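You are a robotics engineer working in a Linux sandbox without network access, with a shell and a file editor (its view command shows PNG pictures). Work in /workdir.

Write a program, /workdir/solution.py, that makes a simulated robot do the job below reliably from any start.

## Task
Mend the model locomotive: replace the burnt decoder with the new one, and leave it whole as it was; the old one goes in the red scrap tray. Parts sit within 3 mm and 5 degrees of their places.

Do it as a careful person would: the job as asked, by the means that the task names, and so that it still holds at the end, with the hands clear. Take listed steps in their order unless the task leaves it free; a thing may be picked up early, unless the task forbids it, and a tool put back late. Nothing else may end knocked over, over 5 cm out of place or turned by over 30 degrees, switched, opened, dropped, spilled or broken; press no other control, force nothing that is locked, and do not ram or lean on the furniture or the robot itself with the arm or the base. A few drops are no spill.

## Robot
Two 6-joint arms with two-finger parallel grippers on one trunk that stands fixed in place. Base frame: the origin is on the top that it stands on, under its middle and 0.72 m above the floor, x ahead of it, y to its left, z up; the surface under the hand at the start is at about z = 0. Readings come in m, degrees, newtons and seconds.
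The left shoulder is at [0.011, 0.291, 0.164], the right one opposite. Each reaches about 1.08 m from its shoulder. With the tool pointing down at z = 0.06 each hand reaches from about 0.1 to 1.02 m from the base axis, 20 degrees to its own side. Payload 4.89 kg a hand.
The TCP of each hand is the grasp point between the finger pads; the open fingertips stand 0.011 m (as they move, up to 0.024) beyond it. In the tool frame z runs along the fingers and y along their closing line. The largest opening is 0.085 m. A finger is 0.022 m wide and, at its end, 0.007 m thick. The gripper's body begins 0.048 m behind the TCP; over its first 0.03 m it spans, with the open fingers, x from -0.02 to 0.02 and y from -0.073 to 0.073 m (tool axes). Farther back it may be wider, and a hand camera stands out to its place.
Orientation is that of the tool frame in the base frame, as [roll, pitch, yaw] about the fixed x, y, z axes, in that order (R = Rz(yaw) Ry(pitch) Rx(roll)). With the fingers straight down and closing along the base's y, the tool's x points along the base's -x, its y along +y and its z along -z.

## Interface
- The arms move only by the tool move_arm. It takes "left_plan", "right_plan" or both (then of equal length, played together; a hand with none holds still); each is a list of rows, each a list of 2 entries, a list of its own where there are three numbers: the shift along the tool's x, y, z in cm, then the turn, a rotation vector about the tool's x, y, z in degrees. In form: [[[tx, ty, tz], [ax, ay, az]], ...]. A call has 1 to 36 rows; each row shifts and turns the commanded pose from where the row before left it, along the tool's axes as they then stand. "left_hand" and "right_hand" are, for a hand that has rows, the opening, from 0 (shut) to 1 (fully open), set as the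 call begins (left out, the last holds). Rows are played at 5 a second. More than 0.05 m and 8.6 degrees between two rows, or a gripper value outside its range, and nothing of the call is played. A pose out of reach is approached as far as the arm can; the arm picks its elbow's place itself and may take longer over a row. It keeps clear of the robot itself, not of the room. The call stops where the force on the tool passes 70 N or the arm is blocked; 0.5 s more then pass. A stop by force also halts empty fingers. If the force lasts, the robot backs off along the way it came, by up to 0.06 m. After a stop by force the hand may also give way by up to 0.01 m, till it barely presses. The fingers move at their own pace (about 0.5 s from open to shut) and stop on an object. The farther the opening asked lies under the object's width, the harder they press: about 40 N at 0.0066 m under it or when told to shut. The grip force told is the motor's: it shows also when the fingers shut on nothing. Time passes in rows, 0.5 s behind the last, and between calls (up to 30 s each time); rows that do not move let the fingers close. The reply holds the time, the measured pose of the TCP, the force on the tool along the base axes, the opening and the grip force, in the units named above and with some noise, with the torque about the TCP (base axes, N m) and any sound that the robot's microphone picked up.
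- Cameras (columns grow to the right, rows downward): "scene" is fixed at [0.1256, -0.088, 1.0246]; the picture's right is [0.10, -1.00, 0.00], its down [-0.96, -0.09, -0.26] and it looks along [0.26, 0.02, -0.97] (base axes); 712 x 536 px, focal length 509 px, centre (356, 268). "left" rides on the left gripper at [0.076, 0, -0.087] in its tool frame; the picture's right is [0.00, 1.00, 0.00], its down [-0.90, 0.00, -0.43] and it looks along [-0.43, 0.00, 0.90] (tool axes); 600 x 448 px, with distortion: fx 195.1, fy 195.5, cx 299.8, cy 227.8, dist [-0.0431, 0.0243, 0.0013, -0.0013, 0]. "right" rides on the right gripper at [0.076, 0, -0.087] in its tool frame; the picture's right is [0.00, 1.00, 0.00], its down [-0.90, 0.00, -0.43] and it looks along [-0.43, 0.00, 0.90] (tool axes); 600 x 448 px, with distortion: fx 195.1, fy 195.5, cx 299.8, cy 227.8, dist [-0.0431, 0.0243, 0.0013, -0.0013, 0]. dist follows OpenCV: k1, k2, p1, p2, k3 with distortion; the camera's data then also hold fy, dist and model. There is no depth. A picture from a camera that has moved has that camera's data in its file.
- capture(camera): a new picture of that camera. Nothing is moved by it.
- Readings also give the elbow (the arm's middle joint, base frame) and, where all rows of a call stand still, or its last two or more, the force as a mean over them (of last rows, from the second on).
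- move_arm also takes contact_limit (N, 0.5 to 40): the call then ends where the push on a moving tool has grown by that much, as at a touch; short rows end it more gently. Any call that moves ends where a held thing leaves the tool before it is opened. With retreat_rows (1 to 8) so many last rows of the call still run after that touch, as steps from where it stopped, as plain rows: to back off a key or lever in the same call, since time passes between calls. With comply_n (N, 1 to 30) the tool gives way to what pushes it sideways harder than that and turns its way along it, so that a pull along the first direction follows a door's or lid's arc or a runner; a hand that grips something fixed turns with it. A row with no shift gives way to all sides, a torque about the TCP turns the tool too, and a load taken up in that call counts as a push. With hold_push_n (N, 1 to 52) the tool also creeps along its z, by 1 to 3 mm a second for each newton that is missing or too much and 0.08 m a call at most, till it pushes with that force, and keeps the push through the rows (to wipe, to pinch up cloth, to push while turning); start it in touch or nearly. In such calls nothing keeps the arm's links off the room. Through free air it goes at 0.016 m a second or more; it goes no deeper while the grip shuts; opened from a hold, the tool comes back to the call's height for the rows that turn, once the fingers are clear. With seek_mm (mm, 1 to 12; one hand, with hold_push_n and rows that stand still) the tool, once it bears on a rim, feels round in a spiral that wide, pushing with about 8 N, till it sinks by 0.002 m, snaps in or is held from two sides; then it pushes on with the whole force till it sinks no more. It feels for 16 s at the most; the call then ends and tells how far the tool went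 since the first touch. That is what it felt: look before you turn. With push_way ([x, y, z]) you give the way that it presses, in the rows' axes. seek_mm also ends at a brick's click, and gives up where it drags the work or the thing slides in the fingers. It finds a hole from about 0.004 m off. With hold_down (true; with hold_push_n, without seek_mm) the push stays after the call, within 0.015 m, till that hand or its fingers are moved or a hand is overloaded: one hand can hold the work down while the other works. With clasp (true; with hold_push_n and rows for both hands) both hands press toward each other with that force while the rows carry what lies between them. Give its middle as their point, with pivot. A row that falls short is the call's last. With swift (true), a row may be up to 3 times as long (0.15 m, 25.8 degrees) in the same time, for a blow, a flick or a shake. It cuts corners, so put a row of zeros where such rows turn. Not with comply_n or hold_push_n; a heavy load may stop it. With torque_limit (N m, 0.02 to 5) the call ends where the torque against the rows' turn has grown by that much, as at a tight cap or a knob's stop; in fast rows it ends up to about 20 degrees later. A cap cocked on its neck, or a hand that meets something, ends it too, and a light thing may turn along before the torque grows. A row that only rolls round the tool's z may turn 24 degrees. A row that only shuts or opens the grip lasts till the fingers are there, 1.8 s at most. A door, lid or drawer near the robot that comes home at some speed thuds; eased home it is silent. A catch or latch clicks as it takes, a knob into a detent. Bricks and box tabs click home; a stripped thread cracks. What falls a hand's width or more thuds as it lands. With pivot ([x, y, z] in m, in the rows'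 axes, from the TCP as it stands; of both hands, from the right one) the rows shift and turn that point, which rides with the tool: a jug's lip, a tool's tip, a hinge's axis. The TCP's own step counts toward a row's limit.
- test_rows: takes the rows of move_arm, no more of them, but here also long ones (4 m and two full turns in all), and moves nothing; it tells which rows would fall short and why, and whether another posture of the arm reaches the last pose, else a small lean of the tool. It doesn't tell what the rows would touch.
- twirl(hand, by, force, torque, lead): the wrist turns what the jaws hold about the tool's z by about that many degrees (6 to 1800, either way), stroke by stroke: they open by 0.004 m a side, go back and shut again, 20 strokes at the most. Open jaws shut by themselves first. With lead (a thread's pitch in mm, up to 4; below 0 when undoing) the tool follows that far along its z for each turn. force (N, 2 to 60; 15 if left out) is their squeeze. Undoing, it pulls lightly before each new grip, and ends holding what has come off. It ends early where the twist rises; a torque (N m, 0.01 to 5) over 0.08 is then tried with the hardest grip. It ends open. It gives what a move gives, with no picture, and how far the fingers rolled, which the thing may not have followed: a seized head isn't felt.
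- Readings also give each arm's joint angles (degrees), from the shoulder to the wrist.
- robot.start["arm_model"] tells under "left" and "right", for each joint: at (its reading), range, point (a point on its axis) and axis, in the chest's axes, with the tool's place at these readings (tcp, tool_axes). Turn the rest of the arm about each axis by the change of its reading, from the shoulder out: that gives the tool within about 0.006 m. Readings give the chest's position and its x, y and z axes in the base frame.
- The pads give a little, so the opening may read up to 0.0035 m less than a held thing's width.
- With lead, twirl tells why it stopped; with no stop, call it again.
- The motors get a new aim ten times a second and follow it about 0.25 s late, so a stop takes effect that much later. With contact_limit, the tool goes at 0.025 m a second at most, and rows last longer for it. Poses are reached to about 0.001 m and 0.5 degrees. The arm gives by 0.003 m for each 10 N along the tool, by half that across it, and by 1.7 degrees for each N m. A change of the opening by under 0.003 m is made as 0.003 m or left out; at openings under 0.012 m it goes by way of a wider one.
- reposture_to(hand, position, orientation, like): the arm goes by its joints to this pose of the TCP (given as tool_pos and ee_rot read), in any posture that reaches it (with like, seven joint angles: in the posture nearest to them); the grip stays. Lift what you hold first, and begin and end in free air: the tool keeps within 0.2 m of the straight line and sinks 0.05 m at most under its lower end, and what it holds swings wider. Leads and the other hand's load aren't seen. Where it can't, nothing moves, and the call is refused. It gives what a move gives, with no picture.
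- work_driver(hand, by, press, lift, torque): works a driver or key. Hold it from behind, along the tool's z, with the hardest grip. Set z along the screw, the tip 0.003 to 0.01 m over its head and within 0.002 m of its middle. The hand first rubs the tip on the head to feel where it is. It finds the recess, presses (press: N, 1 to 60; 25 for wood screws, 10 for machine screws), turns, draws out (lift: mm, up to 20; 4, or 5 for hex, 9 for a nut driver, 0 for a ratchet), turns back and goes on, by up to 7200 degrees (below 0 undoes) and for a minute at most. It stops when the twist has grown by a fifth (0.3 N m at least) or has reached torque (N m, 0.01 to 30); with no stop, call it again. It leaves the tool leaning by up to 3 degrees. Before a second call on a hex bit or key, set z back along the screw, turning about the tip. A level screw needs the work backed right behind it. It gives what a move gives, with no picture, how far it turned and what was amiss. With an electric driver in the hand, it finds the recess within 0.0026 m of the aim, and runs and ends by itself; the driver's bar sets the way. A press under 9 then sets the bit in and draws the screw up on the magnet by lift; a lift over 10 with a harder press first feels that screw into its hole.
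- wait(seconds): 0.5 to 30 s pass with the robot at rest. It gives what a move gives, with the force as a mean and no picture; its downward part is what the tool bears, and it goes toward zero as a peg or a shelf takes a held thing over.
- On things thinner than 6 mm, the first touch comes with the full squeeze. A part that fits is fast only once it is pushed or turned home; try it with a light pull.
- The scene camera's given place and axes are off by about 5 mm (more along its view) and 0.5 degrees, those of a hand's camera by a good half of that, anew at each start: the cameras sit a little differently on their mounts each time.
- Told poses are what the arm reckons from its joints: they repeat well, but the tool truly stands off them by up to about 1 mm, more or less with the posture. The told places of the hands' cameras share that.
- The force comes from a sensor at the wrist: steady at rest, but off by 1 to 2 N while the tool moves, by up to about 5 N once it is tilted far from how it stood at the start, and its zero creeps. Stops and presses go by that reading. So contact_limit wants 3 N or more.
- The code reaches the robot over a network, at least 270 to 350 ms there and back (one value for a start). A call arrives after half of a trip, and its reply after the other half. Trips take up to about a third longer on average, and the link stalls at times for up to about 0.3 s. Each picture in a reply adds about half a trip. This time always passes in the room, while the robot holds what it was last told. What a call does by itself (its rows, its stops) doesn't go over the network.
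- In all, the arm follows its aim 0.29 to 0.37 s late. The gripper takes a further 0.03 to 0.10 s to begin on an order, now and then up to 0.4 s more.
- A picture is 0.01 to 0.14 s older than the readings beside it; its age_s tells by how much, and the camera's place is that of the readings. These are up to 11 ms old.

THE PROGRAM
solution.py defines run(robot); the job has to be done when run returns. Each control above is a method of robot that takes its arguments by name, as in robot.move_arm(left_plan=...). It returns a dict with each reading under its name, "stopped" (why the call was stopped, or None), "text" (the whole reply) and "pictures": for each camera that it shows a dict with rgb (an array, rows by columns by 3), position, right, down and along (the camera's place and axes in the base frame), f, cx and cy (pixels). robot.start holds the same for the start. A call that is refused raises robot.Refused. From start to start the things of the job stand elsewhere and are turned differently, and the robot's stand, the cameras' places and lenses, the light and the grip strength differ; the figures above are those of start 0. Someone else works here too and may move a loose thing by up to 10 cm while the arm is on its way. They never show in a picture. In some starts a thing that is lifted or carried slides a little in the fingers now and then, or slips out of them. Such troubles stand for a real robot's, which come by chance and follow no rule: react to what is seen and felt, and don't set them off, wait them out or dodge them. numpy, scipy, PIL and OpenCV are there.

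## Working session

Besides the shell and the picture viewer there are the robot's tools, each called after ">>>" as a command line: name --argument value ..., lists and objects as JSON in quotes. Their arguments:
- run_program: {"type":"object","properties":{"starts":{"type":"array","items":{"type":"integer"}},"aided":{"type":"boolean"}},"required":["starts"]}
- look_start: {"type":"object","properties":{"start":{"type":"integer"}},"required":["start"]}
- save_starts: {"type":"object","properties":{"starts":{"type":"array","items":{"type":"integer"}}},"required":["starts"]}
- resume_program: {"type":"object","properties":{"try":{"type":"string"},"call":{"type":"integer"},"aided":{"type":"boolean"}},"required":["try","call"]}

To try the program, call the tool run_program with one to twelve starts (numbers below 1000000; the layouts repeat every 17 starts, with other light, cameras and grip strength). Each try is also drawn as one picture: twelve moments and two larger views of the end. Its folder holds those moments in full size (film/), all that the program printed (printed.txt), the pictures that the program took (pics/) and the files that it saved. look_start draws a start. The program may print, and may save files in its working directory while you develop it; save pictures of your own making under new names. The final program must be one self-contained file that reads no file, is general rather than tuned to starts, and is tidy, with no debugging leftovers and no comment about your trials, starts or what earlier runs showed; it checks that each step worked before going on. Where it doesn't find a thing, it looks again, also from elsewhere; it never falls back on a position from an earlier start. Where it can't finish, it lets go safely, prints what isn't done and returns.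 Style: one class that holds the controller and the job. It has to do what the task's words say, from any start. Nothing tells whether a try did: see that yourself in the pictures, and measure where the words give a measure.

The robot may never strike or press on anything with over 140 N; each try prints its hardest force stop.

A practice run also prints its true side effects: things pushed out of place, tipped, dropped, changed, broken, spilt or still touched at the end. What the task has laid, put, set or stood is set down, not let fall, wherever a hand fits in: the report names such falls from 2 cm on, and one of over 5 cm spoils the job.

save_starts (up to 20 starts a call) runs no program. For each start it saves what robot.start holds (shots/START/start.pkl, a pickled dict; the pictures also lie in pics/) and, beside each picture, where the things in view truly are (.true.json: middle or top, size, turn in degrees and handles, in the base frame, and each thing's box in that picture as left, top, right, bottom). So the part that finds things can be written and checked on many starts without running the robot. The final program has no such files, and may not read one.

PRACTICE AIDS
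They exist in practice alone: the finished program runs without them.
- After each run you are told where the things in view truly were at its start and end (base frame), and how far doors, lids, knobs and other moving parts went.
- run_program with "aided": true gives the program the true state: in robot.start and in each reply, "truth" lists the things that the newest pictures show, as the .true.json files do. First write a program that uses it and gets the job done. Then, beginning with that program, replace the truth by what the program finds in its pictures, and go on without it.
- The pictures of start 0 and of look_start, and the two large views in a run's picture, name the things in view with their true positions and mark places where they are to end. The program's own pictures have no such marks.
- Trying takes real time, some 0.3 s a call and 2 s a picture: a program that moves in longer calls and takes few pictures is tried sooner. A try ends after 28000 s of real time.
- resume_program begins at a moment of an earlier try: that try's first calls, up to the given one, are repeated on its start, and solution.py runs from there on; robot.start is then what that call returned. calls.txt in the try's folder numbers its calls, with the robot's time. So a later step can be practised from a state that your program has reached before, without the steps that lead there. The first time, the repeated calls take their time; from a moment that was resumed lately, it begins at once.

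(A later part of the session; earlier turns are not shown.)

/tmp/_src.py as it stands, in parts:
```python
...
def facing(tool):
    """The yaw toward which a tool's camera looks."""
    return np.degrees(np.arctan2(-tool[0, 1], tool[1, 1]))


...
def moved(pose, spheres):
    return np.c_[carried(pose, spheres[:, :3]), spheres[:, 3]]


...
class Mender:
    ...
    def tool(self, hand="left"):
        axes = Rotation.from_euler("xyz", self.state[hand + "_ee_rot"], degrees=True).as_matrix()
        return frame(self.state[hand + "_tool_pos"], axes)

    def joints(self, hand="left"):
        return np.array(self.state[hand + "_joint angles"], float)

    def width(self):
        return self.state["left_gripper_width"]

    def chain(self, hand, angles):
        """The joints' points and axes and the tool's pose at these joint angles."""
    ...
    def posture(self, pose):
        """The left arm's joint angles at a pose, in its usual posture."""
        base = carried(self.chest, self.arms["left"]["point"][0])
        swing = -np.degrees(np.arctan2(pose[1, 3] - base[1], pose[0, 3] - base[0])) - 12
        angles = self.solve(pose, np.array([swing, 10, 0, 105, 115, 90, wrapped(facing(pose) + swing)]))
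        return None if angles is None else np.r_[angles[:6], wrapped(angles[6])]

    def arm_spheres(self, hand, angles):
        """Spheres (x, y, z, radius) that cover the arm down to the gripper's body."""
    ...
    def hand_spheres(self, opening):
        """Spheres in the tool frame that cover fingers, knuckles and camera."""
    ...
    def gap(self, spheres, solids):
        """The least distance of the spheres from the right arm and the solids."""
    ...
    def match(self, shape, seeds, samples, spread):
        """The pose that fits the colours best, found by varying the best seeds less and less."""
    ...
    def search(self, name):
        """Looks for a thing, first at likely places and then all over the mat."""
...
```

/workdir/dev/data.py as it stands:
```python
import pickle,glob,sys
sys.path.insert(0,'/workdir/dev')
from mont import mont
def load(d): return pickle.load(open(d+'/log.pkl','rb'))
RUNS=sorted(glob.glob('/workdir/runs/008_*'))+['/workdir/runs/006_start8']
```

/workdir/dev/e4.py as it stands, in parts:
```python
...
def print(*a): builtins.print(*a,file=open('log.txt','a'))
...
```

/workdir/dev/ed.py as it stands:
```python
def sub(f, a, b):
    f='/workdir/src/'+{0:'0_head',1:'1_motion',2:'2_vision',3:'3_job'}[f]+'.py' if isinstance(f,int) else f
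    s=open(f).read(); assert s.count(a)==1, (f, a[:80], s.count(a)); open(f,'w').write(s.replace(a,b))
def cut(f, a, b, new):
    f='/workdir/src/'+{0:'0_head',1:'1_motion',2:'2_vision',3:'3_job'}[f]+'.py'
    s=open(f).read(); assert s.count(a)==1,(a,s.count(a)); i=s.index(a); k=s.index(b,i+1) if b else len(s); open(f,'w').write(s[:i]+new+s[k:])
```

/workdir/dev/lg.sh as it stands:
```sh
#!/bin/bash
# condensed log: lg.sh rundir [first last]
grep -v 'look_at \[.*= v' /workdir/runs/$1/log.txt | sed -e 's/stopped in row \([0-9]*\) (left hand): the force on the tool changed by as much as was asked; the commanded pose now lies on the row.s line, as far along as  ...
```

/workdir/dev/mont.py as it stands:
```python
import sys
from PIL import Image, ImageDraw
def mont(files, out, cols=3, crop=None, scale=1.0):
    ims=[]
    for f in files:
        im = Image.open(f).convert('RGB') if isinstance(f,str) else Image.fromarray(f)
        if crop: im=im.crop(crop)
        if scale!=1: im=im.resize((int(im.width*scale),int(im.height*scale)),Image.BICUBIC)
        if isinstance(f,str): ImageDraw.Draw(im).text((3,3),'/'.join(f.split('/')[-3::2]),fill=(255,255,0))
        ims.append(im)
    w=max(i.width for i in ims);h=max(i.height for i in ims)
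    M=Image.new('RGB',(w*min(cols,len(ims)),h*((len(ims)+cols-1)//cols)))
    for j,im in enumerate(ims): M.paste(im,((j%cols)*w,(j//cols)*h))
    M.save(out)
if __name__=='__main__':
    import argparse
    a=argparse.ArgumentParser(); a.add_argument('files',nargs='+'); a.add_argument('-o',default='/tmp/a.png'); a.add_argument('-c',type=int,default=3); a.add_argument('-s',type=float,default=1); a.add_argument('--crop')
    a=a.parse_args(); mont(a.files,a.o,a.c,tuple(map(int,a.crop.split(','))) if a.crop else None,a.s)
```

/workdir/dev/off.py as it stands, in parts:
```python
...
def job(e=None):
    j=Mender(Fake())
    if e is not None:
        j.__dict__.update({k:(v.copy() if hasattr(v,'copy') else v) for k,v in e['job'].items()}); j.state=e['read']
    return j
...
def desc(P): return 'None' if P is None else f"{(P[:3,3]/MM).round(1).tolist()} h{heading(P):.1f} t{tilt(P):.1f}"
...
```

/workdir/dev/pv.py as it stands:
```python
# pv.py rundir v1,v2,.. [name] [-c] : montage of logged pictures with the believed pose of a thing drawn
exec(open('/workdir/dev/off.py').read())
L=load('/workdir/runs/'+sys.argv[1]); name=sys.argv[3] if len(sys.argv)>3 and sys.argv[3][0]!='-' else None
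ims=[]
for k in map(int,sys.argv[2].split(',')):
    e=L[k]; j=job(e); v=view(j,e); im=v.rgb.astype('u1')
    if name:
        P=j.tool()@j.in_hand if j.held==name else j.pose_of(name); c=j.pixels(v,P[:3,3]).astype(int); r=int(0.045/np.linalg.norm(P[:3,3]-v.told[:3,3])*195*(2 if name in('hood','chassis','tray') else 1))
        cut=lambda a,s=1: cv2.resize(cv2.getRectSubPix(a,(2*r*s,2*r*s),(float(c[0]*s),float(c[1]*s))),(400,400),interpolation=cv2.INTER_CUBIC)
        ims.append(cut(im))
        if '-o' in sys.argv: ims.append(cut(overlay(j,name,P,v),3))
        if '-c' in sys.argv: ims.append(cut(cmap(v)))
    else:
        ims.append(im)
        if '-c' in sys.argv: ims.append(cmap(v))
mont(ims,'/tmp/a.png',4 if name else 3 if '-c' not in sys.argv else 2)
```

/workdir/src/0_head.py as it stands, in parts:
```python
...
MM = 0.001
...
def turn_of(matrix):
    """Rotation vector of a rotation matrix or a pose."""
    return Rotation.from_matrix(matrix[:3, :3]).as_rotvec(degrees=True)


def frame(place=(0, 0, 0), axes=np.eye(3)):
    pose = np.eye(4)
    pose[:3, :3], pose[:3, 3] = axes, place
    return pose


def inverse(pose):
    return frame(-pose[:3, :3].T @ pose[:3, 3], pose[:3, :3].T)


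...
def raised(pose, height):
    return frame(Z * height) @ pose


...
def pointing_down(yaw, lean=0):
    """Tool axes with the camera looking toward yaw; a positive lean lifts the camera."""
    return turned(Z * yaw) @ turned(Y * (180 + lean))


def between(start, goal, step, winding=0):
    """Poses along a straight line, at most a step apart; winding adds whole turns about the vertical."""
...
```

```bash
cd /workdir && cat > /tmp/t5.py <<'EOF'
exec(open('/workdir/dev/off.py').read())
np.set_printoptions(suppress=True,precision=3)
for r,k in (('5',24),('2',24),('2',25)):
    L=load('/workdir/runs/010_start'+r); e=L[k]; j=job(e)
    print(r,e['call'],desc(j.tool()),facing(j.tool()),j.joints(),j.joints('right'),j.state['left_ft_force'],j.width())
    print(j.chain('right',j.joints('right'))[0]); print(j.chain('left',j.joints())[0])
    print('hand',j.gap(moved(j.tool(),j.hand_spheres(j.width())),[]),'arm',j.gap(j.arm_spheres('left',j.joints()),[]))
EOF
python3 /tmp/t5.py; ls runs/010_start5 runs/010_start5/film; sed -n 64,75p runs/010_start2/calls.txt; python3 dev/pv.py 010_start5 22,23,24; cp /tmp/a.png /tmp/b.png;  python3 dev/pv.py 010_start2 23,24,25; python3 dev/mont.py /tmp/b.png /tmp/a.png -c 1 -o /tmp/a.png
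```

```text
5 70 [115.1, -275.4, 43.3] h-25.2 t177.1 154.7410180145396 [  74.8   36.6    0.    88.4  127.6   91.1 -130.5] [-139.9   -7.9    0.    25.9   17.9   90.1  -29.1] [0.1, -0.3, -0.1] 0.0416
[[ 0.06  -0.42   0.164]
 [ 0.149 -0.526  0.164]
 [ 0.149 -0.526  0.164]
 [ 0.109 -0.388  0.585]
 [ 0.017 -0.466  0.958]
 [ 0.099 -0.563  0.958]
 [ 0.022 -0.627  0.857]]
[[ 0.06   0.42   0.164]
 [-0.073  0.384  0.164]
 [-0.073  0.384  0.164]
 [ 0.12   0.174  0.505]
 [ 0.204 -0.136  0.28 ]
 [ 0.081 -0.169  0.28 ]
 [ 0.111 -0.27   0.185]]
hand 0.013402111084996539 arm 0.03832408653129368
2 68 [147.9, -310.0, 53.5] h129.6 t172.1 -50.739597258839645 [ 72.8  38.5   0.   85.2 131.6  90.4  22.2] [-140.6   -8.2    0.    26.1   18.    89.8  -31. ] [-0.1, 0.0, 0.2] 0.029
[[ 0.06  -0.42   0.164]
 [ 0.148 -0.526  0.164]
 [ 0.148 -0.526  0.164]
 [ 0.112 -0.387  0.585]
 [ 0.019 -0.463  0.958]
 [ 0.099 -0.561  0.958]
 [ 0.022 -0.625  0.858]]
[[ 0.06   0.42   0.164]
 [-0.072  0.379  0.164]
 [-0.072  0.379  0.164]
 [ 0.132  0.165  0.497]
 [ 0.228 -0.146  0.279]
 [ 0.107 -0.184  0.279]
 [ 0.141 -0.291  0.194]]
hand 0.006073349705290547 arm 0.028841510452579655
2 73 [141.1, -333.6, 102.7] h69.2 t169.7 -110.76423941637616 [ 71.6  37.3   0.   79.3 124.7  83.7 -38.7] [-140.6   -8.2    0.    26.1   18.    89.8  -31. ] [0.1, 0.0, 0.6] 0.0851
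[[ 0.06  -0.42   0.164]
 [ 0.148 -0.526  0.164]
 [ 0.148 -0.526  0.164]
 [ 0.112 -0.387  0.585]
 [ 0.019 -0.463  0.958]
 [ 0.099 -0.561  0.958]
 [ 0.022 -0.625  0.858]]
[[ 0.06   0.42   0.164]
 [-0.071  0.377  0.164]
 [-0.071  0.377  0.164]
 [ 0.135  0.174  0.502]
 [ 0.246 -0.159  0.327]
 [ 0.125 -0.199  0.327]
 [ 0.15  -0.31   0.242]]
hand 0.02201822611970432 arm 0.022322365449645554
runs/010_start5:
calls.txt
film
film.png
log.pkl
log.txt
pics
printed.txt
solution.py

runs/010_start5/film:
00_0s.png
01_20s.png
02_77s.png
03_94s.png
04_116s.png
05_141s.png
06_184s.png
07_232s.png
08_297s.png
09_358s.png
10_495s.png
11_569s.png
64 169.2 s capture
65 175.1 s move_arm
66 176.3 s move_arm
67 177.5 s move_arm
68 177.9 s capture
69 180.1 s move_arm
70 182.0 s move_arm
71 184.0 s move_arm
72 188.6 s move_arm
73 189.0 s capture
74 194.1 s move_arm
75 194.4 s capture
```

View /tmp/a.png

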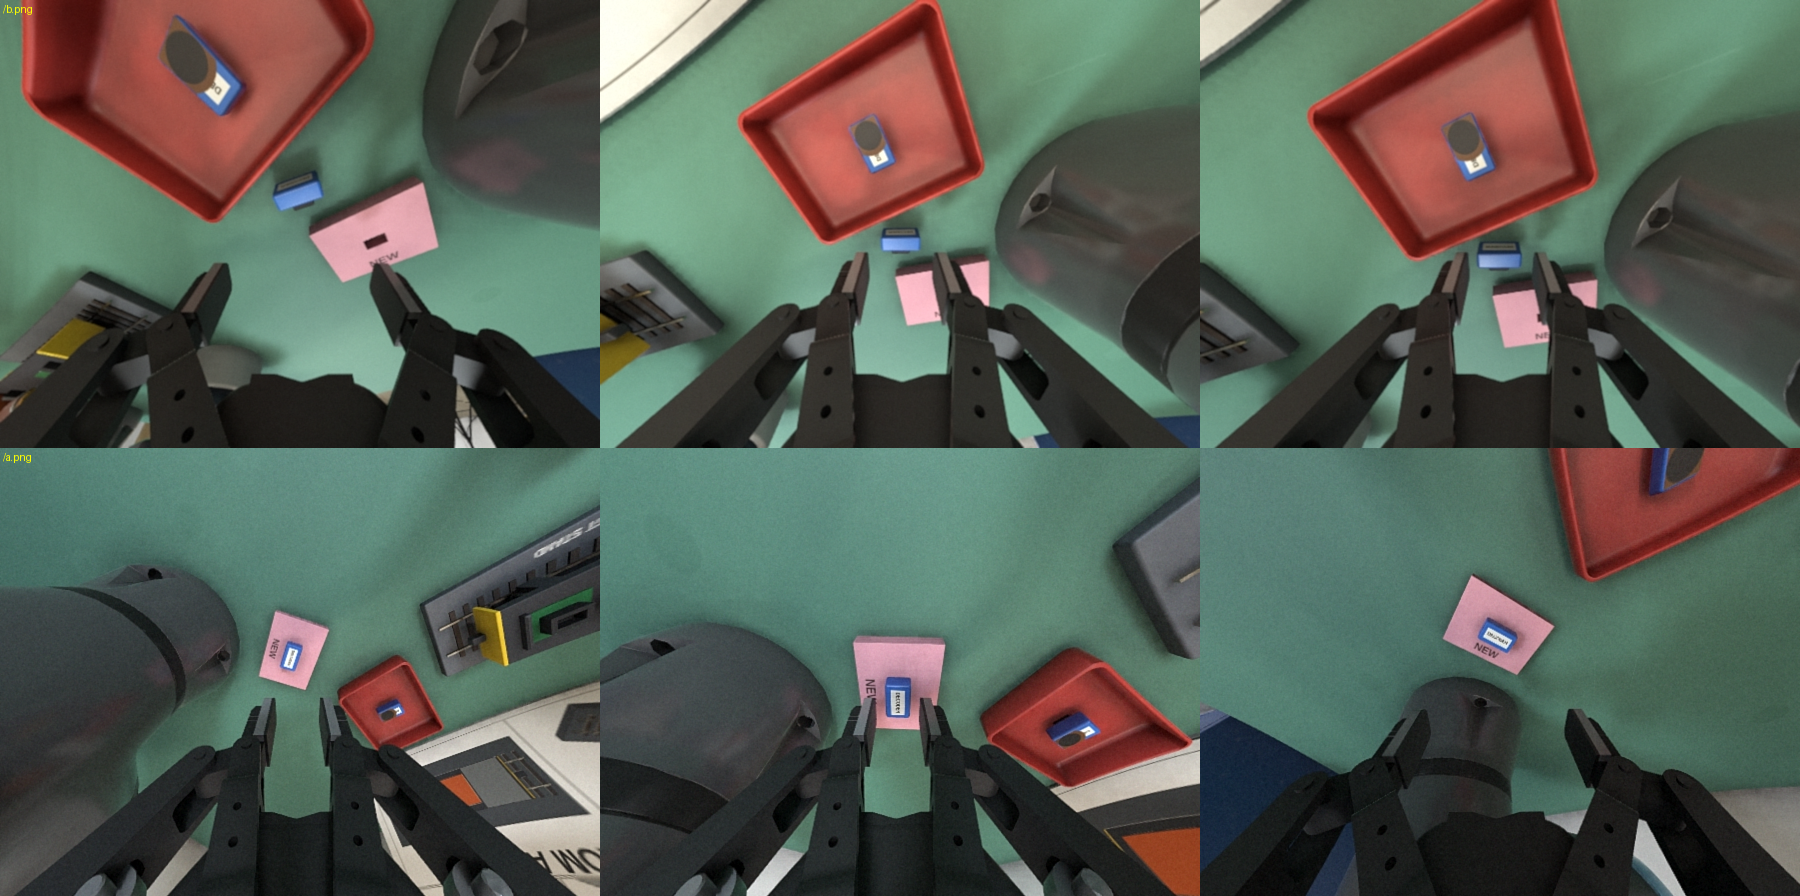

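View /workdir/runs/010_start5/film.png

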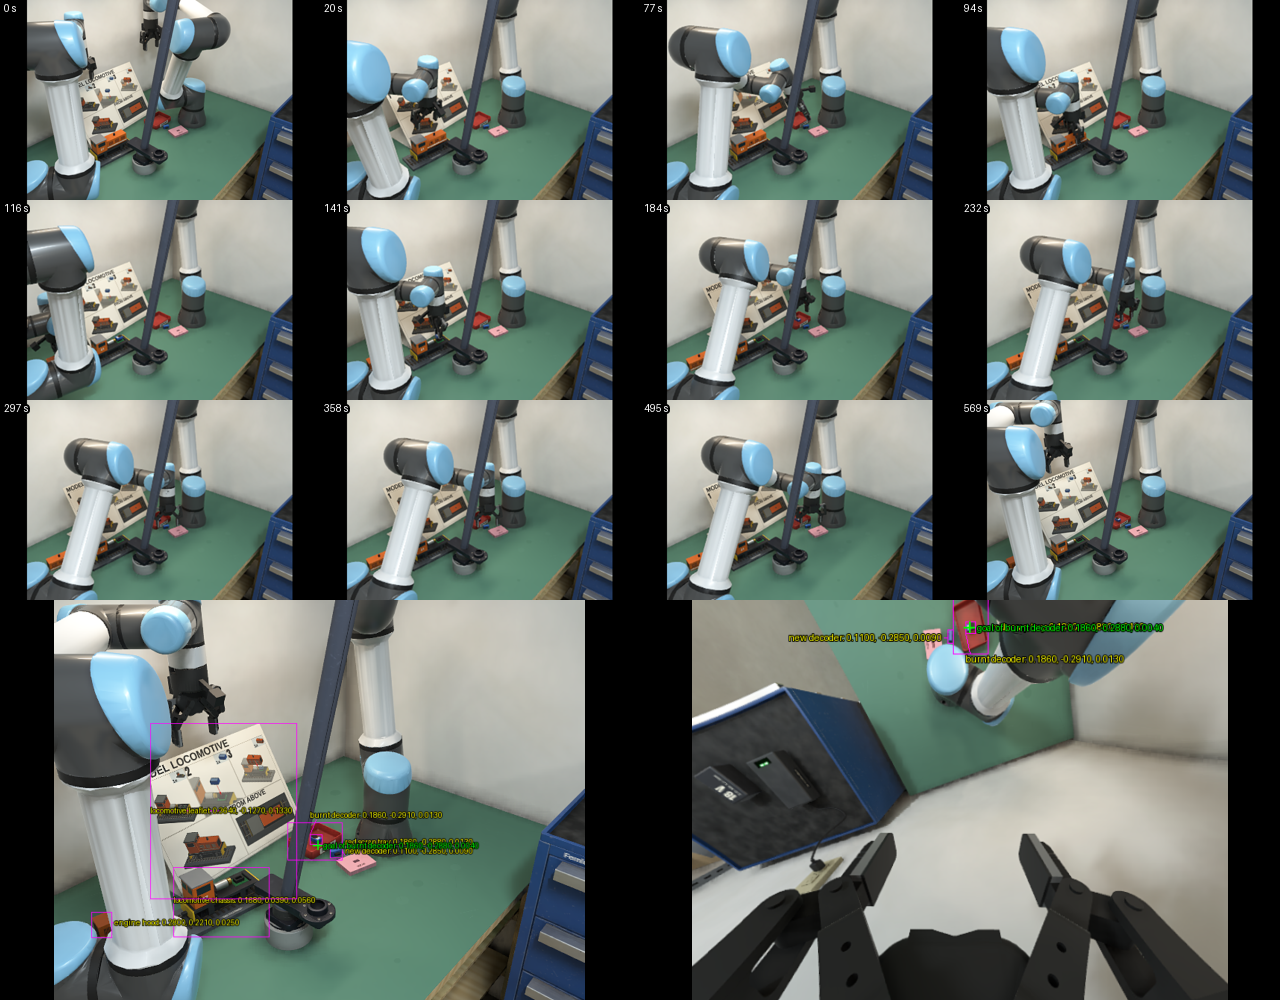

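```bash
cd /workdir && sed -n 64,70p runs/010_start5/calls.txt && cat src/0_head.py > solution.py && cat >> solution.py <<'EOF'
import pickle,time
def run(robot):
    st=robot.start
    def tool(s): return frame(s['left_tool_pos'],Rotation.from_euler('xyz',s['left_ee_rot'],degrees=True).as_matrix())
    def rows(a,ps): return [[((inverse(p)@q)[:3,3]*100).tolist(),turn_of(inverse(p)@q).tolist()] for p,q in zip([a]+ps,ps)]
    T=tool(st); f=open('log.txt','w'); print(T.round(4),file=f)
    r=robot.test_rows(left_plan=rows(T,[raised(T,-0.005*k) for k in range(1,8)])); print({k:v for k,v in r.items() if k!='pictures'},file=f)
    up=frame((0.25,-0.15,0.25),T[:3,:3]); out=[]
    t0=time.time()
    for p in ((0.115,-0.275,0.028),(0.149,-0.313,0.04)):
      for yaw in range(-180,180,45):
        for lean in (-20,0,20):
            G=frame(p,pointing_down(yaw,lean)); over=frame((0.25,-0.15,0.25),pointing_down(yaw,0))
            r=robot.test_rows(left_plan=rows(T,[raised(T,0.2),up,over,raised(G,0.2),raised(G,0.035),G]))
            print(p,yaw,lean,r['text'][:330].replace('\n',' | '),file=f,flush=True)
    print('time',time.time()-t0,file=f)
    cmd=T
    def mv(ps,tag,**k):
        nonlocal cmd
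        s=robot.move_arm(left_plan=rows(cmd,ps),**k); cmd=ps[-1]; P=tool(s)
        print(tag,s['time_s'],((P[:3,3]-cmd[:3,3])/MM).round(2),turn_of(P@inverse(cmd)).round(2),file=f,flush=True)
    B=frame((0.2,-0.15,0.2),T[:3,:3])
    mv(between(T,raised(T,0.15),0.03)+between(raised(T,0.15),B,0.03)+[B]*2,'go')
    for i in range(4): mv([B]*2,'still')
    for i in range(3):
        s=robot.wait(seconds=0.5); print('wait',((tool(s)[:3,3]-cmd[:3,3])/MM).round(2),file=f)
    for i in range(6): mv([frame(X*0.0003)@cmd]*3,'x+.3')
    for i in range(6): mv([frame(-Y*0.0005)@cmd]*3,'y-.5')
    for i in range(5): mv(between(cmd,raised(cmd,-0.008),0.003)+[raised(cmd,-0.008)]*2,'down8')
    for i in range(3): mv(between(cmd,raised(cmd,-0.008),0.001),'down8c',contact_limit=4)
    for i in range(4): mv(between(cmd,raised(cmd,0.008),0.003)+[raised(cmd,0.008)]*2,'up8')
EOF
```

```text
64 193.6 s capture
65 219.9 s move_arm
66 220.4 s capture
67 223.1 s move_arm
68 224.4 s move_arm
69 225.6 s move_arm
70 226.0 s capture
```

>>> resume_program --try "010_start5" --call 66

```text
start 5: the program ran to its end; ended at 297 s after 81 calls; force stops 0; side effects: none; picture: runs/011_start5/film.png
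truly, at the start (base frame, m): locomotive chassis middle [0.169, 0.039, 0.056], turned -98.0 degrees; new decoder middle [0.114, -0.274, 0.009], turned 64.0 degrees; engine hood middle [0.165, 0.015, 0.077], turned -98.0 degrees; loco scrap top [0.186, -0.288, 0.004], turned -91.0 degrees; locomotive leaflet middle [0.364, -0.127, 0.133], turned -87.0 degrees; red scrap tray middle [0.186, -0.288, 0.013], turned -91.0 degrees
truly, at the end (base frame, m): locomotive chassis middle [0.168, 0.039, 0.056], turned -98.0 degrees; new decoder middle [0.114, -0.274, 0.009], turned 64.0 degrees; engine hood middle [0.28, 0.221, 0.025], turned -100.0 degrees; burnt decoder middle [0.186, -0.291, 0.013], turned -2.0 degrees; loco scrap top [0.186, -0.288, 0.004], turned -91.0 degrees; locomotive leaflet middle [0.364, -0.127, 0.133], turned -87.0 degrees; red scrap tray middle [0.186, -0.288, 0.013], turned -91.0 degrees; decoder holder middle [0.048, -0.287, 0.006], turned -105.0 degrees
```

```bash
cd /workdir; cat runs/011*/log.txt | cut -c1-420
```

```text
[[ 0.8954 -0.4451  0.0134  0.1144]
 [-0.4445 -0.8952 -0.032  -0.2735]
 [ 0.0262  0.0227 -0.9994  0.0633]
 [ 0.      0.      0.      1.    ]]
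{'stopped': None, 'text': "left hand would fall short: row 6, 7 (row 6: the arm would meet the robot's body; short by 0.005 m and 0.0 degrees; no clear posture reaches the last pose from here; it does with the tool turned by [-7.0, -13.0, 0.0] degrees about the base axes)", 'left hand would fall short': "row 6, 7 (row 6: the arm would meet the robot's body; short by 0.005 m and 0.0 degrees; no clear posture reaches t
(0.115, -0.275, 0.028) -180 -20 every row is in reach
(0.115, -0.275, 0.028) -180 0 left hand would fall short: row 6 (row 6: the arm would meet the robot's body; short by 0.019 m and 0.0 degrees; no clear posture reaches the last pose from here; it does with the tool turned by [-11.0, -11.0, 0.0] degrees about the base axes)
(0.115, -0.275, 0.028) -180 20 left hand would fall short: row 6 (row 6: the arm would meet the robot's body; short by 0.028 m and 0.0 degrees; no clear posture reaches the last pose from here; it does with the tool turned by [-10.0, -11.0, -4.0] degrees about the base axes)
(0.115, -0.275, 0.028) -135 -20 every row is in reach
(0.115, -0.275, 0.028) -135 0 every row is in reach
(0.115, -0.275, 0.028) -135 20 left hand would fall short: row 5, 6 (row 5: the arm would meet the other arm; short by 0.037 m and 0.0 degrees; no clear posture reaches the last pose from here; it does with the tool turned by [-10.0, -10.0, -5.0] degrees about the base axes)
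(0.115, -0.275, 0.028) -90 -20 every row is in reach
(0.115, -0.275, 0.028) -90 0 every row is in reach
(0.115, -0.275, 0.028) -90 20 left hand would fall short: row 5, 6 (row 5: the arm would meet the other arm; short by 0.067 m and 0.0 degrees; no clear posture reaches the last pose from here; it does with the tool turned by [0.0, 14.0, 5.0] degrees about the base axes)
(0.115, -0.275, 0.028) -45 -20 every row is in reach
(0.115, -0.275, 0.028) -45 0 every row is in reach
(0.115, -0.275, 0.028) -45 20 left hand would fall short: row 6 (row 6: the arm would meet the robot's body; short by 0.025 m and 0.0 degrees; no clear posture reaches the last pose from here; it does with the tool turned by [-10.0, 10.0, 5.0] degrees about the base axes)
(0.115, -0.275, 0.028) 0 -20 left hand would fall short: row 3, 4, 5, 6 (row 3: joint 6 at its end (1 is at the shoulder); short by 0.002 m and 125.0 degrees; no clear posture reaches the last pose from here; it does with the tool turned by [-14.0, 0.0, -5.0] degrees about the base axes)
(0.115, -0.275, 0.028) 0 0 left hand would fall short: row 3, 4, 5, 6 (row 3: joint 6 at its end (1 is at the shoulder); short by 0.002 m and 125.0 degrees; no clear posture reaches the last pose from here; it does with the tool turned by [-15.0, 0.0, 0.0] degrees about the base axes)
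(0.115, -0.275, 0.028) 0 20 left hand would fall short: row 3, 4, 5, 6 (row 3: joint 6 at its end (1 is at the shoulder); short by 0.002 m and 125.0 degrees; another posture of the arm reaches the last pose)
(0.115, -0.275, 0.028) 45 -20 left hand would fall short: row 3, 4, 5, 6 (row 3: joint 6 at its end (1 is at the shoulder); short by 0.001 m and 81.0 degrees; no clear posture reaches the last pose from here; it does with the tool turned by [-15.0, 0.0, -4.0] degrees about the base axes)
(0.115, -0.275, 0.028) 45 0 left hand would fall short: row 3, 4, 5, 6 (row 3: joint 6 at its end (1 is at the shoulder); short by 0.001 m and 81.0 degrees; no clear posture reaches the last pose from here; it does with the tool turned by [-11.0, -11.0, 0.0] degrees about the base axes)
(0.115, -0.275, 0.028) 45 20 left hand would fall short: row 3, 4, 5, 6 (row 3: joint 6 at its end (1 is at the shoulder); short by 0.001 m and 81.0 degrees; another posture of the arm reaches the last pose)
(0.115, -0.275, 0.028) 90 -20 left hand would fall short: row 3, 4, 5, 6 (row 3: joint 6 at its end (1 is at the shoulder); short by 0.001 m and 36.0 degrees; no clear posture reaches the last pose from here; it does with the tool turned by [-30.0, 0.0, 0.0] degrees about the base axes)
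(0.115, -0.275, 0.028) 90 0 left hand would fall short: row 3, 4, 5, 6 (row 3: joint 6 at its end (1 is at the shoulder); short by 0.001 m and 36.0 degrees; no clear posture reaches the last pose from here; it does with the tool turned by [-15.0, 0.0, 0.0] degrees about the base axes)
(0.115, -0.275, 0.028) 90 20 left hand would fall short: row 3, 4, 5, 6 (row 3: joint 6 at its end (1 is at the shoulder); short by 0.001 m and 36.0 degrees; another posture of the arm reaches the last pose)
(0.115, -0.275, 0.028) 135 -20 left hand would fall short: row 5, 6 (row 5: the arm would meet the other arm; short by 0.028 m and 0.0 degrees; no clear posture reaches the last pose from here; it does with the tool turned by [-15.0, 0.0, 4.0] degrees about the base axes)
(0.115, -0.275, 0.028) 135 0 every row is in reach
(0.115, -0.275, 0.028) 135 20 every row is in reach
(0.149, -0.313, 0.04) -180 -20 every row is in reach
(0.149, -0.313, 0.04) -180 0 left hand would fall short: row 6 (row 6: the arm would meet the robot's body; short by 0.015 m and 0.0 degrees; no clear posture reaches the last pose from here; it does with the tool turned by [-15.0, 0.0, 0.0] degrees about the base axes)
(0.149, -0.313, 0.04) -180 20 left hand would fall short: row 5, 6 (row 5: the arm would meet the other arm; short by 0.094 m and 0.0 degrees; no clear posture reaches the last pose from here; it does with the tool turned by [-20.0, 21.0, -7.0] degrees about the base axes)
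(0.149, -0.313, 0.04) -135 -20 every row is in reach
(0.149, -0.313, 0.04) -135 0 every row is in reach
(0.149, -0.313, 0.04) -135 20 left hand would fall short: row 4, 5, 6 (row 4: the arm would meet the other arm; short by 0.051 m and 5.0 degrees; no clear posture reaches the last pose from here; it does with the tool turned by [-20.0, -20.0, -10.0] degrees about the base axes)
(0.149, -0.313, 0.04) -90 -20 every row is in reach
(0.149, -0.313, 0.04) -90 0 every row is in reach
(0.149, -0.313, 0.04) -90 20 left hand would fall short: row 4, 5, 6 (row 4: the arm would meet the other arm; short by 0.054 m and 6.0 degrees; no clear posture reaches the last pose from here; it does with the tool turned by [-30.0, 0.0, 0.0] degrees about the base axes)
(0.149, -0.313, 0.04) -45 -20 left hand would fall short: row 5, 6 (row 5: the arm would meet the other arm; short by 0.028 m and 0.0 degrees; no clear posture reaches the last pose from here)
(0.149, -0.313, 0.04) -45 0 left hand would fall short: row 5, 6 (row 5: the arm would meet the other arm; short by 0.072 m and 0.0 degrees; no clear posture reaches the last pose from here)
(0.149, -0.313, 0.04) -45 20 left hand would fall short: row 4, 5, 6 (row 4: the arm would meet the other arm; short by 0.003 m and 0.0 degrees; no clear posture reaches the last pose from here)
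(0.149, -0.313, 0.04) 0 -20 left hand would fall short: row 3, 4, 5, 6 (row 3: joint 6 at its end (1 is at the shoulder); short by 0.002 m and 125.0 degrees; no clear posture reaches the last pose from here; it does with the tool turned by [-20.0, 21.0, -7.0] degrees about the base axes)
(0.149, -0.313, 0.04) 0 0 left hand would fall short: row 3, 4, 5, 6 (row 3: joint 6 at its end (1 is at the shoulder); short by 0.002 m and 125.0 degrees; no clear posture reaches the last pose from here; it does with the tool turned by [-15.0, 0.0, 0.0] degrees about the base axes)
(0.149, -0.313, 0.04) 0 20 left hand would fall short: row 3, 4, 5, 6 (row 3: joint 6 at its end (1 is at the shoulder); short by 0.002 m and 125.0 degrees; another posture of the arm reaches the last pose)
(0.149, -0.313, 0.04) 45 -20 left hand would fall short: row 3, 4, 5, 6 (row 3: joint 6 at its end (1 is at the shoulder); short by 0.001 m and 81.0 degrees; no clear posture reaches the last pose from here)
(0.149, -0.313, 0.04) 45 0 left hand would fall short: row 3, 4, 5, 6 (row 3: joint 6 at its end (1 is at the shoulder); short by 0.001 m and 81.0 degrees; no clear posture reaches the last pose from here; it does with the tool turned by [-30.0, 0.0, 0.0] degrees about the base axes)
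(0.149, -0.313, 0.04) 45 20 left hand would fall short: row 3, 4, 5, 6 (row 3: joint 6 at its end (1 is at the shoulder); short by 0.001 m and 81.0 degrees; another posture of the arm reaches the last pose)
(0.149, -0.313, 0.04) 90 -20 left hand would fall short: row 3, 4, 5, 6 (row 3: joint 6 at its end (1 is at the shoulder); short by 0.001 m and 36.0 degrees; no clear posture reaches the last pose from here; it does with the tool turned by [-21.0, 20.0, 7.0] degrees about the base axes)
(0.149, -0.313, 0.04) 90 0 left hand would fall short: row 3, 4, 5, 6 (row 3: joint 6 at its end (1 is at the shoulder); short by 0.001 m and 36.0 degrees; no clear posture reaches the last pose from here; it does with the tool turned by [-15.0, 0.0, 0.0] degrees about the base axes)
(0.149, -0.313, 0.04) 90 20 left hand would fall short: row 3, 4, 5, 6 (row 3: joint 6 at its end (1 is at the shoulder); short by 0.001 m and 36.0 degrees; another posture of the arm reaches the last pose)
(0.149, -0.313, 0.04) 135 -20 left hand would fall short: row 4, 5, 6 (row 4: the arm would meet the other arm; short by 0.003 m and 0.0 degrees; no clear posture reaches the last pose from here)
(0.149, -0.313, 0.04) 135 0 left hand would fall short: row 5, 6 (row 5: the arm would meet the other arm; short by 0.072 m and 0.0 degrees; no clear posture reaches the last pose from here)
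(0.149, -0.313, 0.04) 135 20 left hand would fall short: row 5, 6 (row 5: the arm would meet the other arm; short by 0.03 m and 0.0 degrees; no clear posture reaches the last pose from here)
time 26.61290431022644
go 241.6 [-0.1 -0.5  0.6] [ 0.09 -0.27  0.01]
still 243.0 [-0.1 -0.5  0.6] [ 0.09 -0.27  0.01]
still 244.4 [-0.2 -0.5  0.6] [ 0.09 -0.27  0.01]
still 245.9 [-0.2 -0.5  0.6] [ 0.09 -0.27  0.01]
still 247.2 [-0.2 -0.5  0.6] [ 0.09 -0.27  0.01]
wait [-0.1 -0.5  0.6]
wait [-0.1 -0.5  0.6]
wait [-0.1 -0.5  0.6]
x+.3 252.9 [-0.5 -0.5  0.6] [ 0.09 -0.27  0.01]
x+.3 254.5 [-0.7 -0.5  0.6] [ 0.09 -0.27  0.01]
x+.3 256.0 [-0.2 -1.3  0.4] [ 0.09 -0.27  0.01]
x+.3 257.7 [-0.5 -1.3  0.5] [ 0.09 -0.27  0.01]
x+.3 259.4 [-0.2 -0.7  0.6] [ 0.09 -0.27  0.01]
x+.3 260.9 [-0.5 -0.7  0.5] [ 0.09 -0.27  0.01]
y-.5 262.6 [ 0.2 -0.6  0.6] [ 0.09 -0.27  0.01]
y-.5 264.2 [ 0.1 -0.1  0.6] [ 0.09 -0.27  0.01]
y-.5 265.8 [-0.4 -0.4  0.7] [ 0.09 -0.27  0.01]
y-.5 267.4 [ 0.1 -0.7  0.5] [ 0.09 -0.27  0.01]
y-.5 269.0 [ 0.  -0.2  0.6] [ 0.09 -0.27  0.01]
y-.5 270.5 [-0.5 -0.4  0.3] [ 0.09 -0.27  0.01]
down8 272.6 [-0.7 -0.5  0.7] [ 0.09 -0.27  0.01]
down8 274.6 [-0.2  0.3  0.5] [ 0.09 -0.27  0.01]
down8 276.6 [-0.3  0.   0.6] [ 0.09 -0.27  0.01]
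down8 278.5 [-0.3  0.3  0.1] [ 0.09 -0.27  0.01]
down8 280.5 [-0.3  0.   0.1] [ 0.09 -0.27  0.01]
down8c 283.3 [-0.3  0.   0.1] [ 0.09 -0.27  0.01]
down8c 286.1 [ 0.1 -0.2  0. ] [ 0.09 -0.27  0.01]
down8c 288.9 [ 0.  -0.8  0.2] [ 0.09 -0.27  0.01]
up8 290.9 [-0.1 -0.4 -0.3] [ 0.09 -0.27  0.01]
up8 292.8 [ 0.  -0.8 -0.2] [ 0.09 -0.27  0.01]
up8 294.8 [ 0.2 -1.1  0.5] [ 0.09 -0.27  0.01]
up8 296.8 [ 0.4 -1.1  0.4] [ 0.09 -0.27  0.01]
```

```bash
cd /workdir && cat > /tmp/t5.py <<'EOF'
exec(open('/workdir/dev/off.py').read())
np.set_printoptions(suppress=True,precision=3,linewidth=200)
L=load('/workdir/runs/010_start5'); j=job(L[23]); print(j.arms['left']['range'])
import re as _re
for l in open('/workdir/runs/011_start5/log.txt'):
    m=_re.match(r'(\(.*?\)) (-?\d+) (-?\d+) (.*)',l)
    if m and 'joint 6' not in l:
        G=frame(eval(m[1]),pointing_down(int(m[2]),int(m[3]))); h=j.hand_spheres(0.0416)
        sh=_re.search(r'short by ([\d.]+)',l); s=float(sh[1]) if sh else 0
        f=lambda G:(round(j.gap(moved(G,h),[])*1000),round(j.gap(j.arm_spheres('left',j.posture(G)),list(j.fixtures.values()))*1000))
        print(m[1],m[2],m[3],'OK ' if not sh else 'body' if 'body' in l else 'arm',s,'hand/arm gap at 0,35,200 up',[f(raised(G,u)) for u in (0,0.035,0.1,0.2)],'at stall',f(raised(G,s)))
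EOF
python3 /tmp/t5.py; grep -h -E "feel_down|hold_push" runs/010_start*/log.txt | grep -E "0.004 =|hold_push" | sed -e 's/stopped in.*or is held//' | cut -c1-200 | head -64
```

```text
[[-170.0, 170.0], [-95.0, 112.0], [0.0, 0.0], [2.0, 164.0], [-66.0, 273.0], [-170.0, 170.0], [-175.0, 175.0]]
(0.115, -0.275, 0.028) -180 -20 OK  0 hand/arm gap at 0,35,200 up [(28, 16), (28, 29), (31, 52), (58, 74)] at stall (28, 16)
(0.115, -0.275, 0.028) -180 0 body 0.019 hand/arm gap at 0,35,200 up [(15, 28), (15, 35), (20, 51), (59, 81)] at stall (16, 35)
(0.115, -0.275, 0.028) -180 20 body 0.028 hand/arm gap at 0,35,200 up [(6, 25), (6, 26), (9, 37), (57, 38)] at stall (6, 26)
(0.115, -0.275, 0.028) -135 -20 OK  0 hand/arm gap at 0,35,200 up [(56, 39), (56, 57), (56, 79), (64, 98)] at stall (56, 39)
(0.115, -0.275, 0.028) -135 0 OK  0 hand/arm gap at 0,35,200 up [(45, 28), (45, 35), (49, 51), (68, 81)] at stall (45, 28)
(0.115, -0.275, 0.028) -135 20 arm 0.037 hand/arm gap at 0,35,200 up [(22, -12), (22, -3), (25, 18), (71, 44)] at stall (22, -2)
(0.115, -0.275, 0.028) -90 -20 OK  0 hand/arm gap at 0,35,200 up [(57, 46), (57, 46), (57, 46), (65, 46)] at stall (57, 46)
(0.115, -0.275, 0.028) -90 0 OK  0 hand/arm gap at 0,35,200 up [(48, 28), (48, 35), (52, 51), (69, 81)] at stall (48, 28)
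(0.115, -0.275, 0.028) -90 20 arm 0.067 hand/arm gap at 0,35,200 up [(25, -20), (25, -10), (28, 4), (72, 14)] at stall (25, -2)
(0.115, -0.275, 0.028) -45 -20 OK  0 hand/arm gap at 0,35,200 up [(31, 44), (31, 44), (34, 43), (58, 43)] at stall (31, 44)
(0.115, -0.275, 0.028) -45 0 OK  0 hand/arm gap at 0,35,200 up [(17, 28), (17, 35), (21, 51), (59, 81)] at stall (17, 28)
(0.115, -0.275, 0.028) -45 20 body 0.025 hand/arm gap at 0,35,200 up [(6, -12), (5, -2), (9, 14), (57, 27)] at stall (6, -5)
(0.115, -0.275, 0.028) 135 -20 arm 0.028 hand/arm gap at 0,35,200 up [(6, -12), (5, -2), (9, 14), (57, 27)] at stall (6, -4)
(0.115, -0.275, 0.028) 135 0 OK  0 hand/arm gap at 0,35,200 up [(17, 28), (17, 35), (21, 51), (59, 81)] at stall (17, 28)
(0.115, -0.275, 0.028) 135 20 OK  0 hand/arm gap at 0,35,200 up [(31, 44), (31, 44), (34, 43), (58, 44)] at stall (31, 44)
(0.149, -0.313, 0.04) -180 -20 OK  0 hand/arm gap at 0,35,200 up [(29, -2), (29, 7), (29, 22), (49, 36)] at stall (29, -2)
(0.149, -0.313, 0.04) -180 0 body 0.015 hand/arm gap at 0,35,200 up [(10, 5), (11, 17), (19, 37), (51, 54)] at stall (10, 11)
(0.149, -0.313, 0.04) -180 20 arm 0.094 hand/arm gap at 0,35,200 up [(-8, -5), (-8, 0), (0, 21), (55, 52)] at stall (-2, 18)
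(0.149, -0.313, 0.04) -135 -20 OK  0 hand/arm gap at 0,35,200 up [(47, 21), (47, 34), (47, 59), (61, 86)] at stall (47, 21)
(0.149, -0.313, 0.04) -135 0 OK  0 hand/arm gap at 0,35,200 up [(42, 5), (43, 17), (49, 37), (65, 54)] at stall (42, 5)
(0.149, -0.313, 0.04) -135 20 arm 0.051 hand/arm gap at 0,35,200 up [(19, -31), (19, -19), (26, -1), (67, 8)] at stall (19, -13)
(0.149, -0.313, 0.04) -90 -20 OK  0 hand/arm gap at 0,35,200 up [(35, 29), (35, 47), (35, 64), (50, 95)] at stall (35, 29)
(0.149, -0.313, 0.04) -90 0 OK  0 hand/arm gap at 0,35,200 up [(18, 5), (18, 17), (25, 37), (53, 54)] at stall (18, 5)
(0.149, -0.313, 0.04) -90 20 arm 0.054 hand/arm gap at 0,35,200 up [(-3, -45), (-3, -38), (5, -29), (58, -34)] at stall (-3, -35)
(0.149, -0.313, 0.04) -45 -20 arm 0.028 hand/arm gap at 0,35,200 up [(1, 26), (1, 27), (9, 46), (49, 71)] at stall (1, 27)
(0.149, -0.313, 0.04) -45 0 arm 0.072 hand/arm gap at 0,35,200 up [(-4, 5), (-4, 17), (5, 37), (49, 54)] at stall (-4, 29)
(0.149, -0.313, 0.04) -45 20 arm 0.003 hand/arm gap at 0,35,200 up [(-5, -31), (-5, -26), (3, -17), (49, -16)] at stall (-5, -31)
(0.149, -0.313, 0.04) 135 -20 arm 0.003 hand/arm gap at 0,35,200 up [(-5, -31), (-5, -26), (3, -17), (45, -16)] at stall (-5, -31)
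(0.149, -0.313, 0.04) 135 0 arm 0.072 hand/arm gap at 0,35,200 up [(-4, 5), (-4, 17), (5, 37), (49, 54)] at stall (-4, 29)
(0.149, -0.313, 0.04) 135 20 arm 0.03 hand/arm gap at 0,35,200 up [(1, 26), (1, 27), (9, 46), (49, 71)] at stall (1, 27)
  feel_down [249.0, -93.0, 83.1]h52.1t178.7 0.004 = 0.004949  (0.0s)
      #106 267.9 {'hold_push_n': 26, 'seek_mm': 3} ['the left tool went since the first touch: [-0.0008, 0.0007, -0.0014]', 'heard: snap', ' from two sides; the commanded pose is now the measured one'
  feel_down [262.4, -74.7, 80.8]h51.7t179.4 0.004 = 0.00143  (0.0s)
      #177 465.3 {'hold_push_n': 26} ['heard: snap'] [0.2622, -0.0751, 0.0804] [-5.3, 7.3, 26.9] 0.04
  feel_down [257.9, -78.3, 80.7]h51.3t179.5 0.004 = 0.001223  (0.0s)
      #238 631.5 {'hold_push_n': 26} ['heard: snap'] [0.2577, -0.0785, 0.0803] [-4.1, 6.1, 24.3] 0.04
  feel_down [175.9, 7.5, 88.8]h48.7t179.5 0.004 = 0.001276  (0.0s)
      #90 277.2 {'hold_push_n': 26} ['heard: snap'] [0.1758, 0.0071, 0.0886] [-3.7, 7.7, 27.6] 0.0179
  feel_down [328.2, -101.8, 84.2]h92.1t178.2 0.004 = -2.878e-05  (0.0s)
      #107 258.5 {'hold_push_n': 26} ['heard: snap'] [0.3285, -0.1022, 0.0826] [-4.6, 6.4, 26.0] 0.0178
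  feel_down [327.6, -79.1, 81.3]h92.7t180.0 0.004 = 0.000913  (0.0s)
      #137 333.2 {'hold_push_n': 26} ['heard: snap'] [0.3277, -0.0798, 0.0809] [-5.5, 5.3, 24.6] 0.0399
  feel_down [327.0, -78.9, 81.7]h92.8t179.7 0.004 = 0.001422  (0.0s)
      #166 393.3 {'hold_push_n': 26} ['heard: snap'] [0.3267, -0.0794, 0.0815] [-3.8, 5.7, 24.1] 0.0399
  feel_down [326.4, -78.8, 81.8]h92.3t179.8 0.004 = 0.00113  (0.0s)
      #198 466.2 {'hold_push_n': 26} ['heard: snap'] [0.3263, -0.079, 0.0812] [-4.3, 6.2, 27.4] 0.0399
  feel_down [251.6, -51.5, 87.4]h141.2t179.8 0.004 = 0.001194  (0.0s)
      #86 206.9 {'hold_push_n': 26} ['heard: snap'] [0.252, -0.0516, 0.0873] [-3.6, 5.7, 23.9] 0.018
  feel_down [233.4, -37.7, 81.4]h141.0t179.5 0.004 = 0.002911  (0.0s)
      #116 272.5 {'hold_push_n': 26} ['heard: snap'] [0.2337, -0.0373, 0.0804] [-2.6, 5.2, 24.4] 0.04
  feel_down [240.7, -76.2, 83.1]h37.3t179.0 0.004 = 0.004954  (0.0s)
      #84 209.4 {'hold_push_n': 26, 'seek_mm': 3} ['the left tool went since the first touch: [-0.0005, 0.0003, -0.0045]', 'heard: snap', ' from two sides; the commanded pose is now the measured one']
  feel_down [259.1, -62.1, 80.9]h37.6t179.6 0.004 = 0.005242  (0.0s)
      #166 438.5 {'hold_push_n': 26, 'seek_mm': 3} ['the left tool went since the first touch: [-0.0006, 0.0008, -0.0001]', ' from two sides; the commanded pose is now the measured one'] [0.2588, -0.0
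      #167 445.8 {'hold_push_n': 36, 'seek_mm': 3} ['the left tool went since the first touch: [-0.0002, 0.0001, -0.0011]', 'heard: snap', ' from two sides; the commanded pose is now the measured one'
  feel_down [257.1, -60.4, 81.0]h36.1t179.1 0.004 = 0.0008727  (0.0s)
      #218 652.5 {'hold_push_n': 26} ['heard: snap'] [0.2569, -0.0608, 0.0804] [-4.8, 5.1, 24.7] 0.0401
  feel_down [225.7, -102.5, 83.3]h89.0t179.6 0.004 = 0.004317  (0.0s)
      #121 314.4 {'hold_push_n': 26, 'seek_mm': 3} ['the left tool went since the first touch: [0.0002, 0.0, -0.0046]', 'heard: snap', ' from two sides; the commanded pose is now the measured one'] [0
  feel_down [226.3, -79.7, 85.0]h88.9t179.5 0.004 = 0.0004679  (0.0s)
      #166 449.4 {'hold_push_n': 26} ['heard: snap'] [0.2262, -0.0799, 0.0842] [-1.9, 8.6, 26.4] 0.0399
  feel_down [356.3, -41.2, 82.8]h126.8t178.9 0.004 = 0.0005689  (0.0s)
      #101 252.8 {'hold_push_n': 26} ['heard: snap'] [0.3565, -0.0411, 0.0822] [-4.9, 5.8, 26.0] 0.018
  feel_down [341.1, -19.9, 87.0]h127.8t177.3 0.004 = 0.004341  (0.0s)
      #131 330.6 {'hold_push_n': 26, 'seek_mm': 3} ['the left tool went since the first touch: [0.0001, -0.001, -0.0068]', 'heard: snap', ' from two sides; the commanded pose is now the measured one']
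  feel_down [341.7, -20.2, 83.0]h127.4t177.4 0.004 = 0.00434  (0.0s)
      #183 472.9 {'hold_push_n': 26, 'seek_mm': 3} ['the left tool went since the first touch: [0.0005, -0.0003, -0.0023]', 'heard: snap', ' from two sides; the commanded pose is now the measured one'
  feel_down [388.7, -61.9, 88.2]h69.8t179.7 0.004 = 0.004896  (0.0s)
      #86 211.6 {'hold_push_n': 26, 'seek_mm': 3} ['the left tool went since the first touch: [-0.0016, -0.0004, -0.0058]', 'heard: snap', ' from two sides; the commanded pose is now the measured one'
  feel_down [396.2, -39.5, 82.3]h70.5t178.0 0.004 = 0.001622  (0.0s)
      #116 277.4 {'hold_push_n': 26} ['heard: snap'] [0.3957, -0.0394, 0.0808] [-6.2, 8.7, 27.0] 0.0399
  feel_down [204.6, -80.4, 89.1]h111.5t179.1 0.004 = 0.004501  (0.0s)
      #83 203.2 {'hold_push_n': 26, 'seek_mm': 3} ['the left tool went since the first touch: [0.0005, 0.0008, -0.0012]', 'heard: snap', ' from two sides; the commanded pose is now the measured one'] 
  feel_down [196.1, -59.9, 86.6]h111.4t179.7 0.004 = 0.003459  (0.0s)
      #140 378.6 {'hold_push_n': 26} ['heard: snap'] [0.1965, -0.0598, 0.0863] [-3.7, 7.1, 26.5] 0.04
  feel_down [304.5, -57.4, 88.6]h113.2t178.8 0.004 = 0.003877  (0.0s)
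      #86 229.0 {'hold_push_n': 26, 'seek_mm': 3} ['the left tool went since the first touch: [0.0005, -0.0005, -0.0011]', 'heard: snap', ' from two sides; the commanded pose is now the measured one']
  feel_down [294.7, -34.5, 81.0]h113.9t179.4 0.004 = 0.0009037  (0.0s)
      #116 299.4 {'hold_push_n': 26} ['heard: snap'] [0.2949, -0.0346, 0.0804] [-3.2, 6.0, 26.0] 0.0401
```

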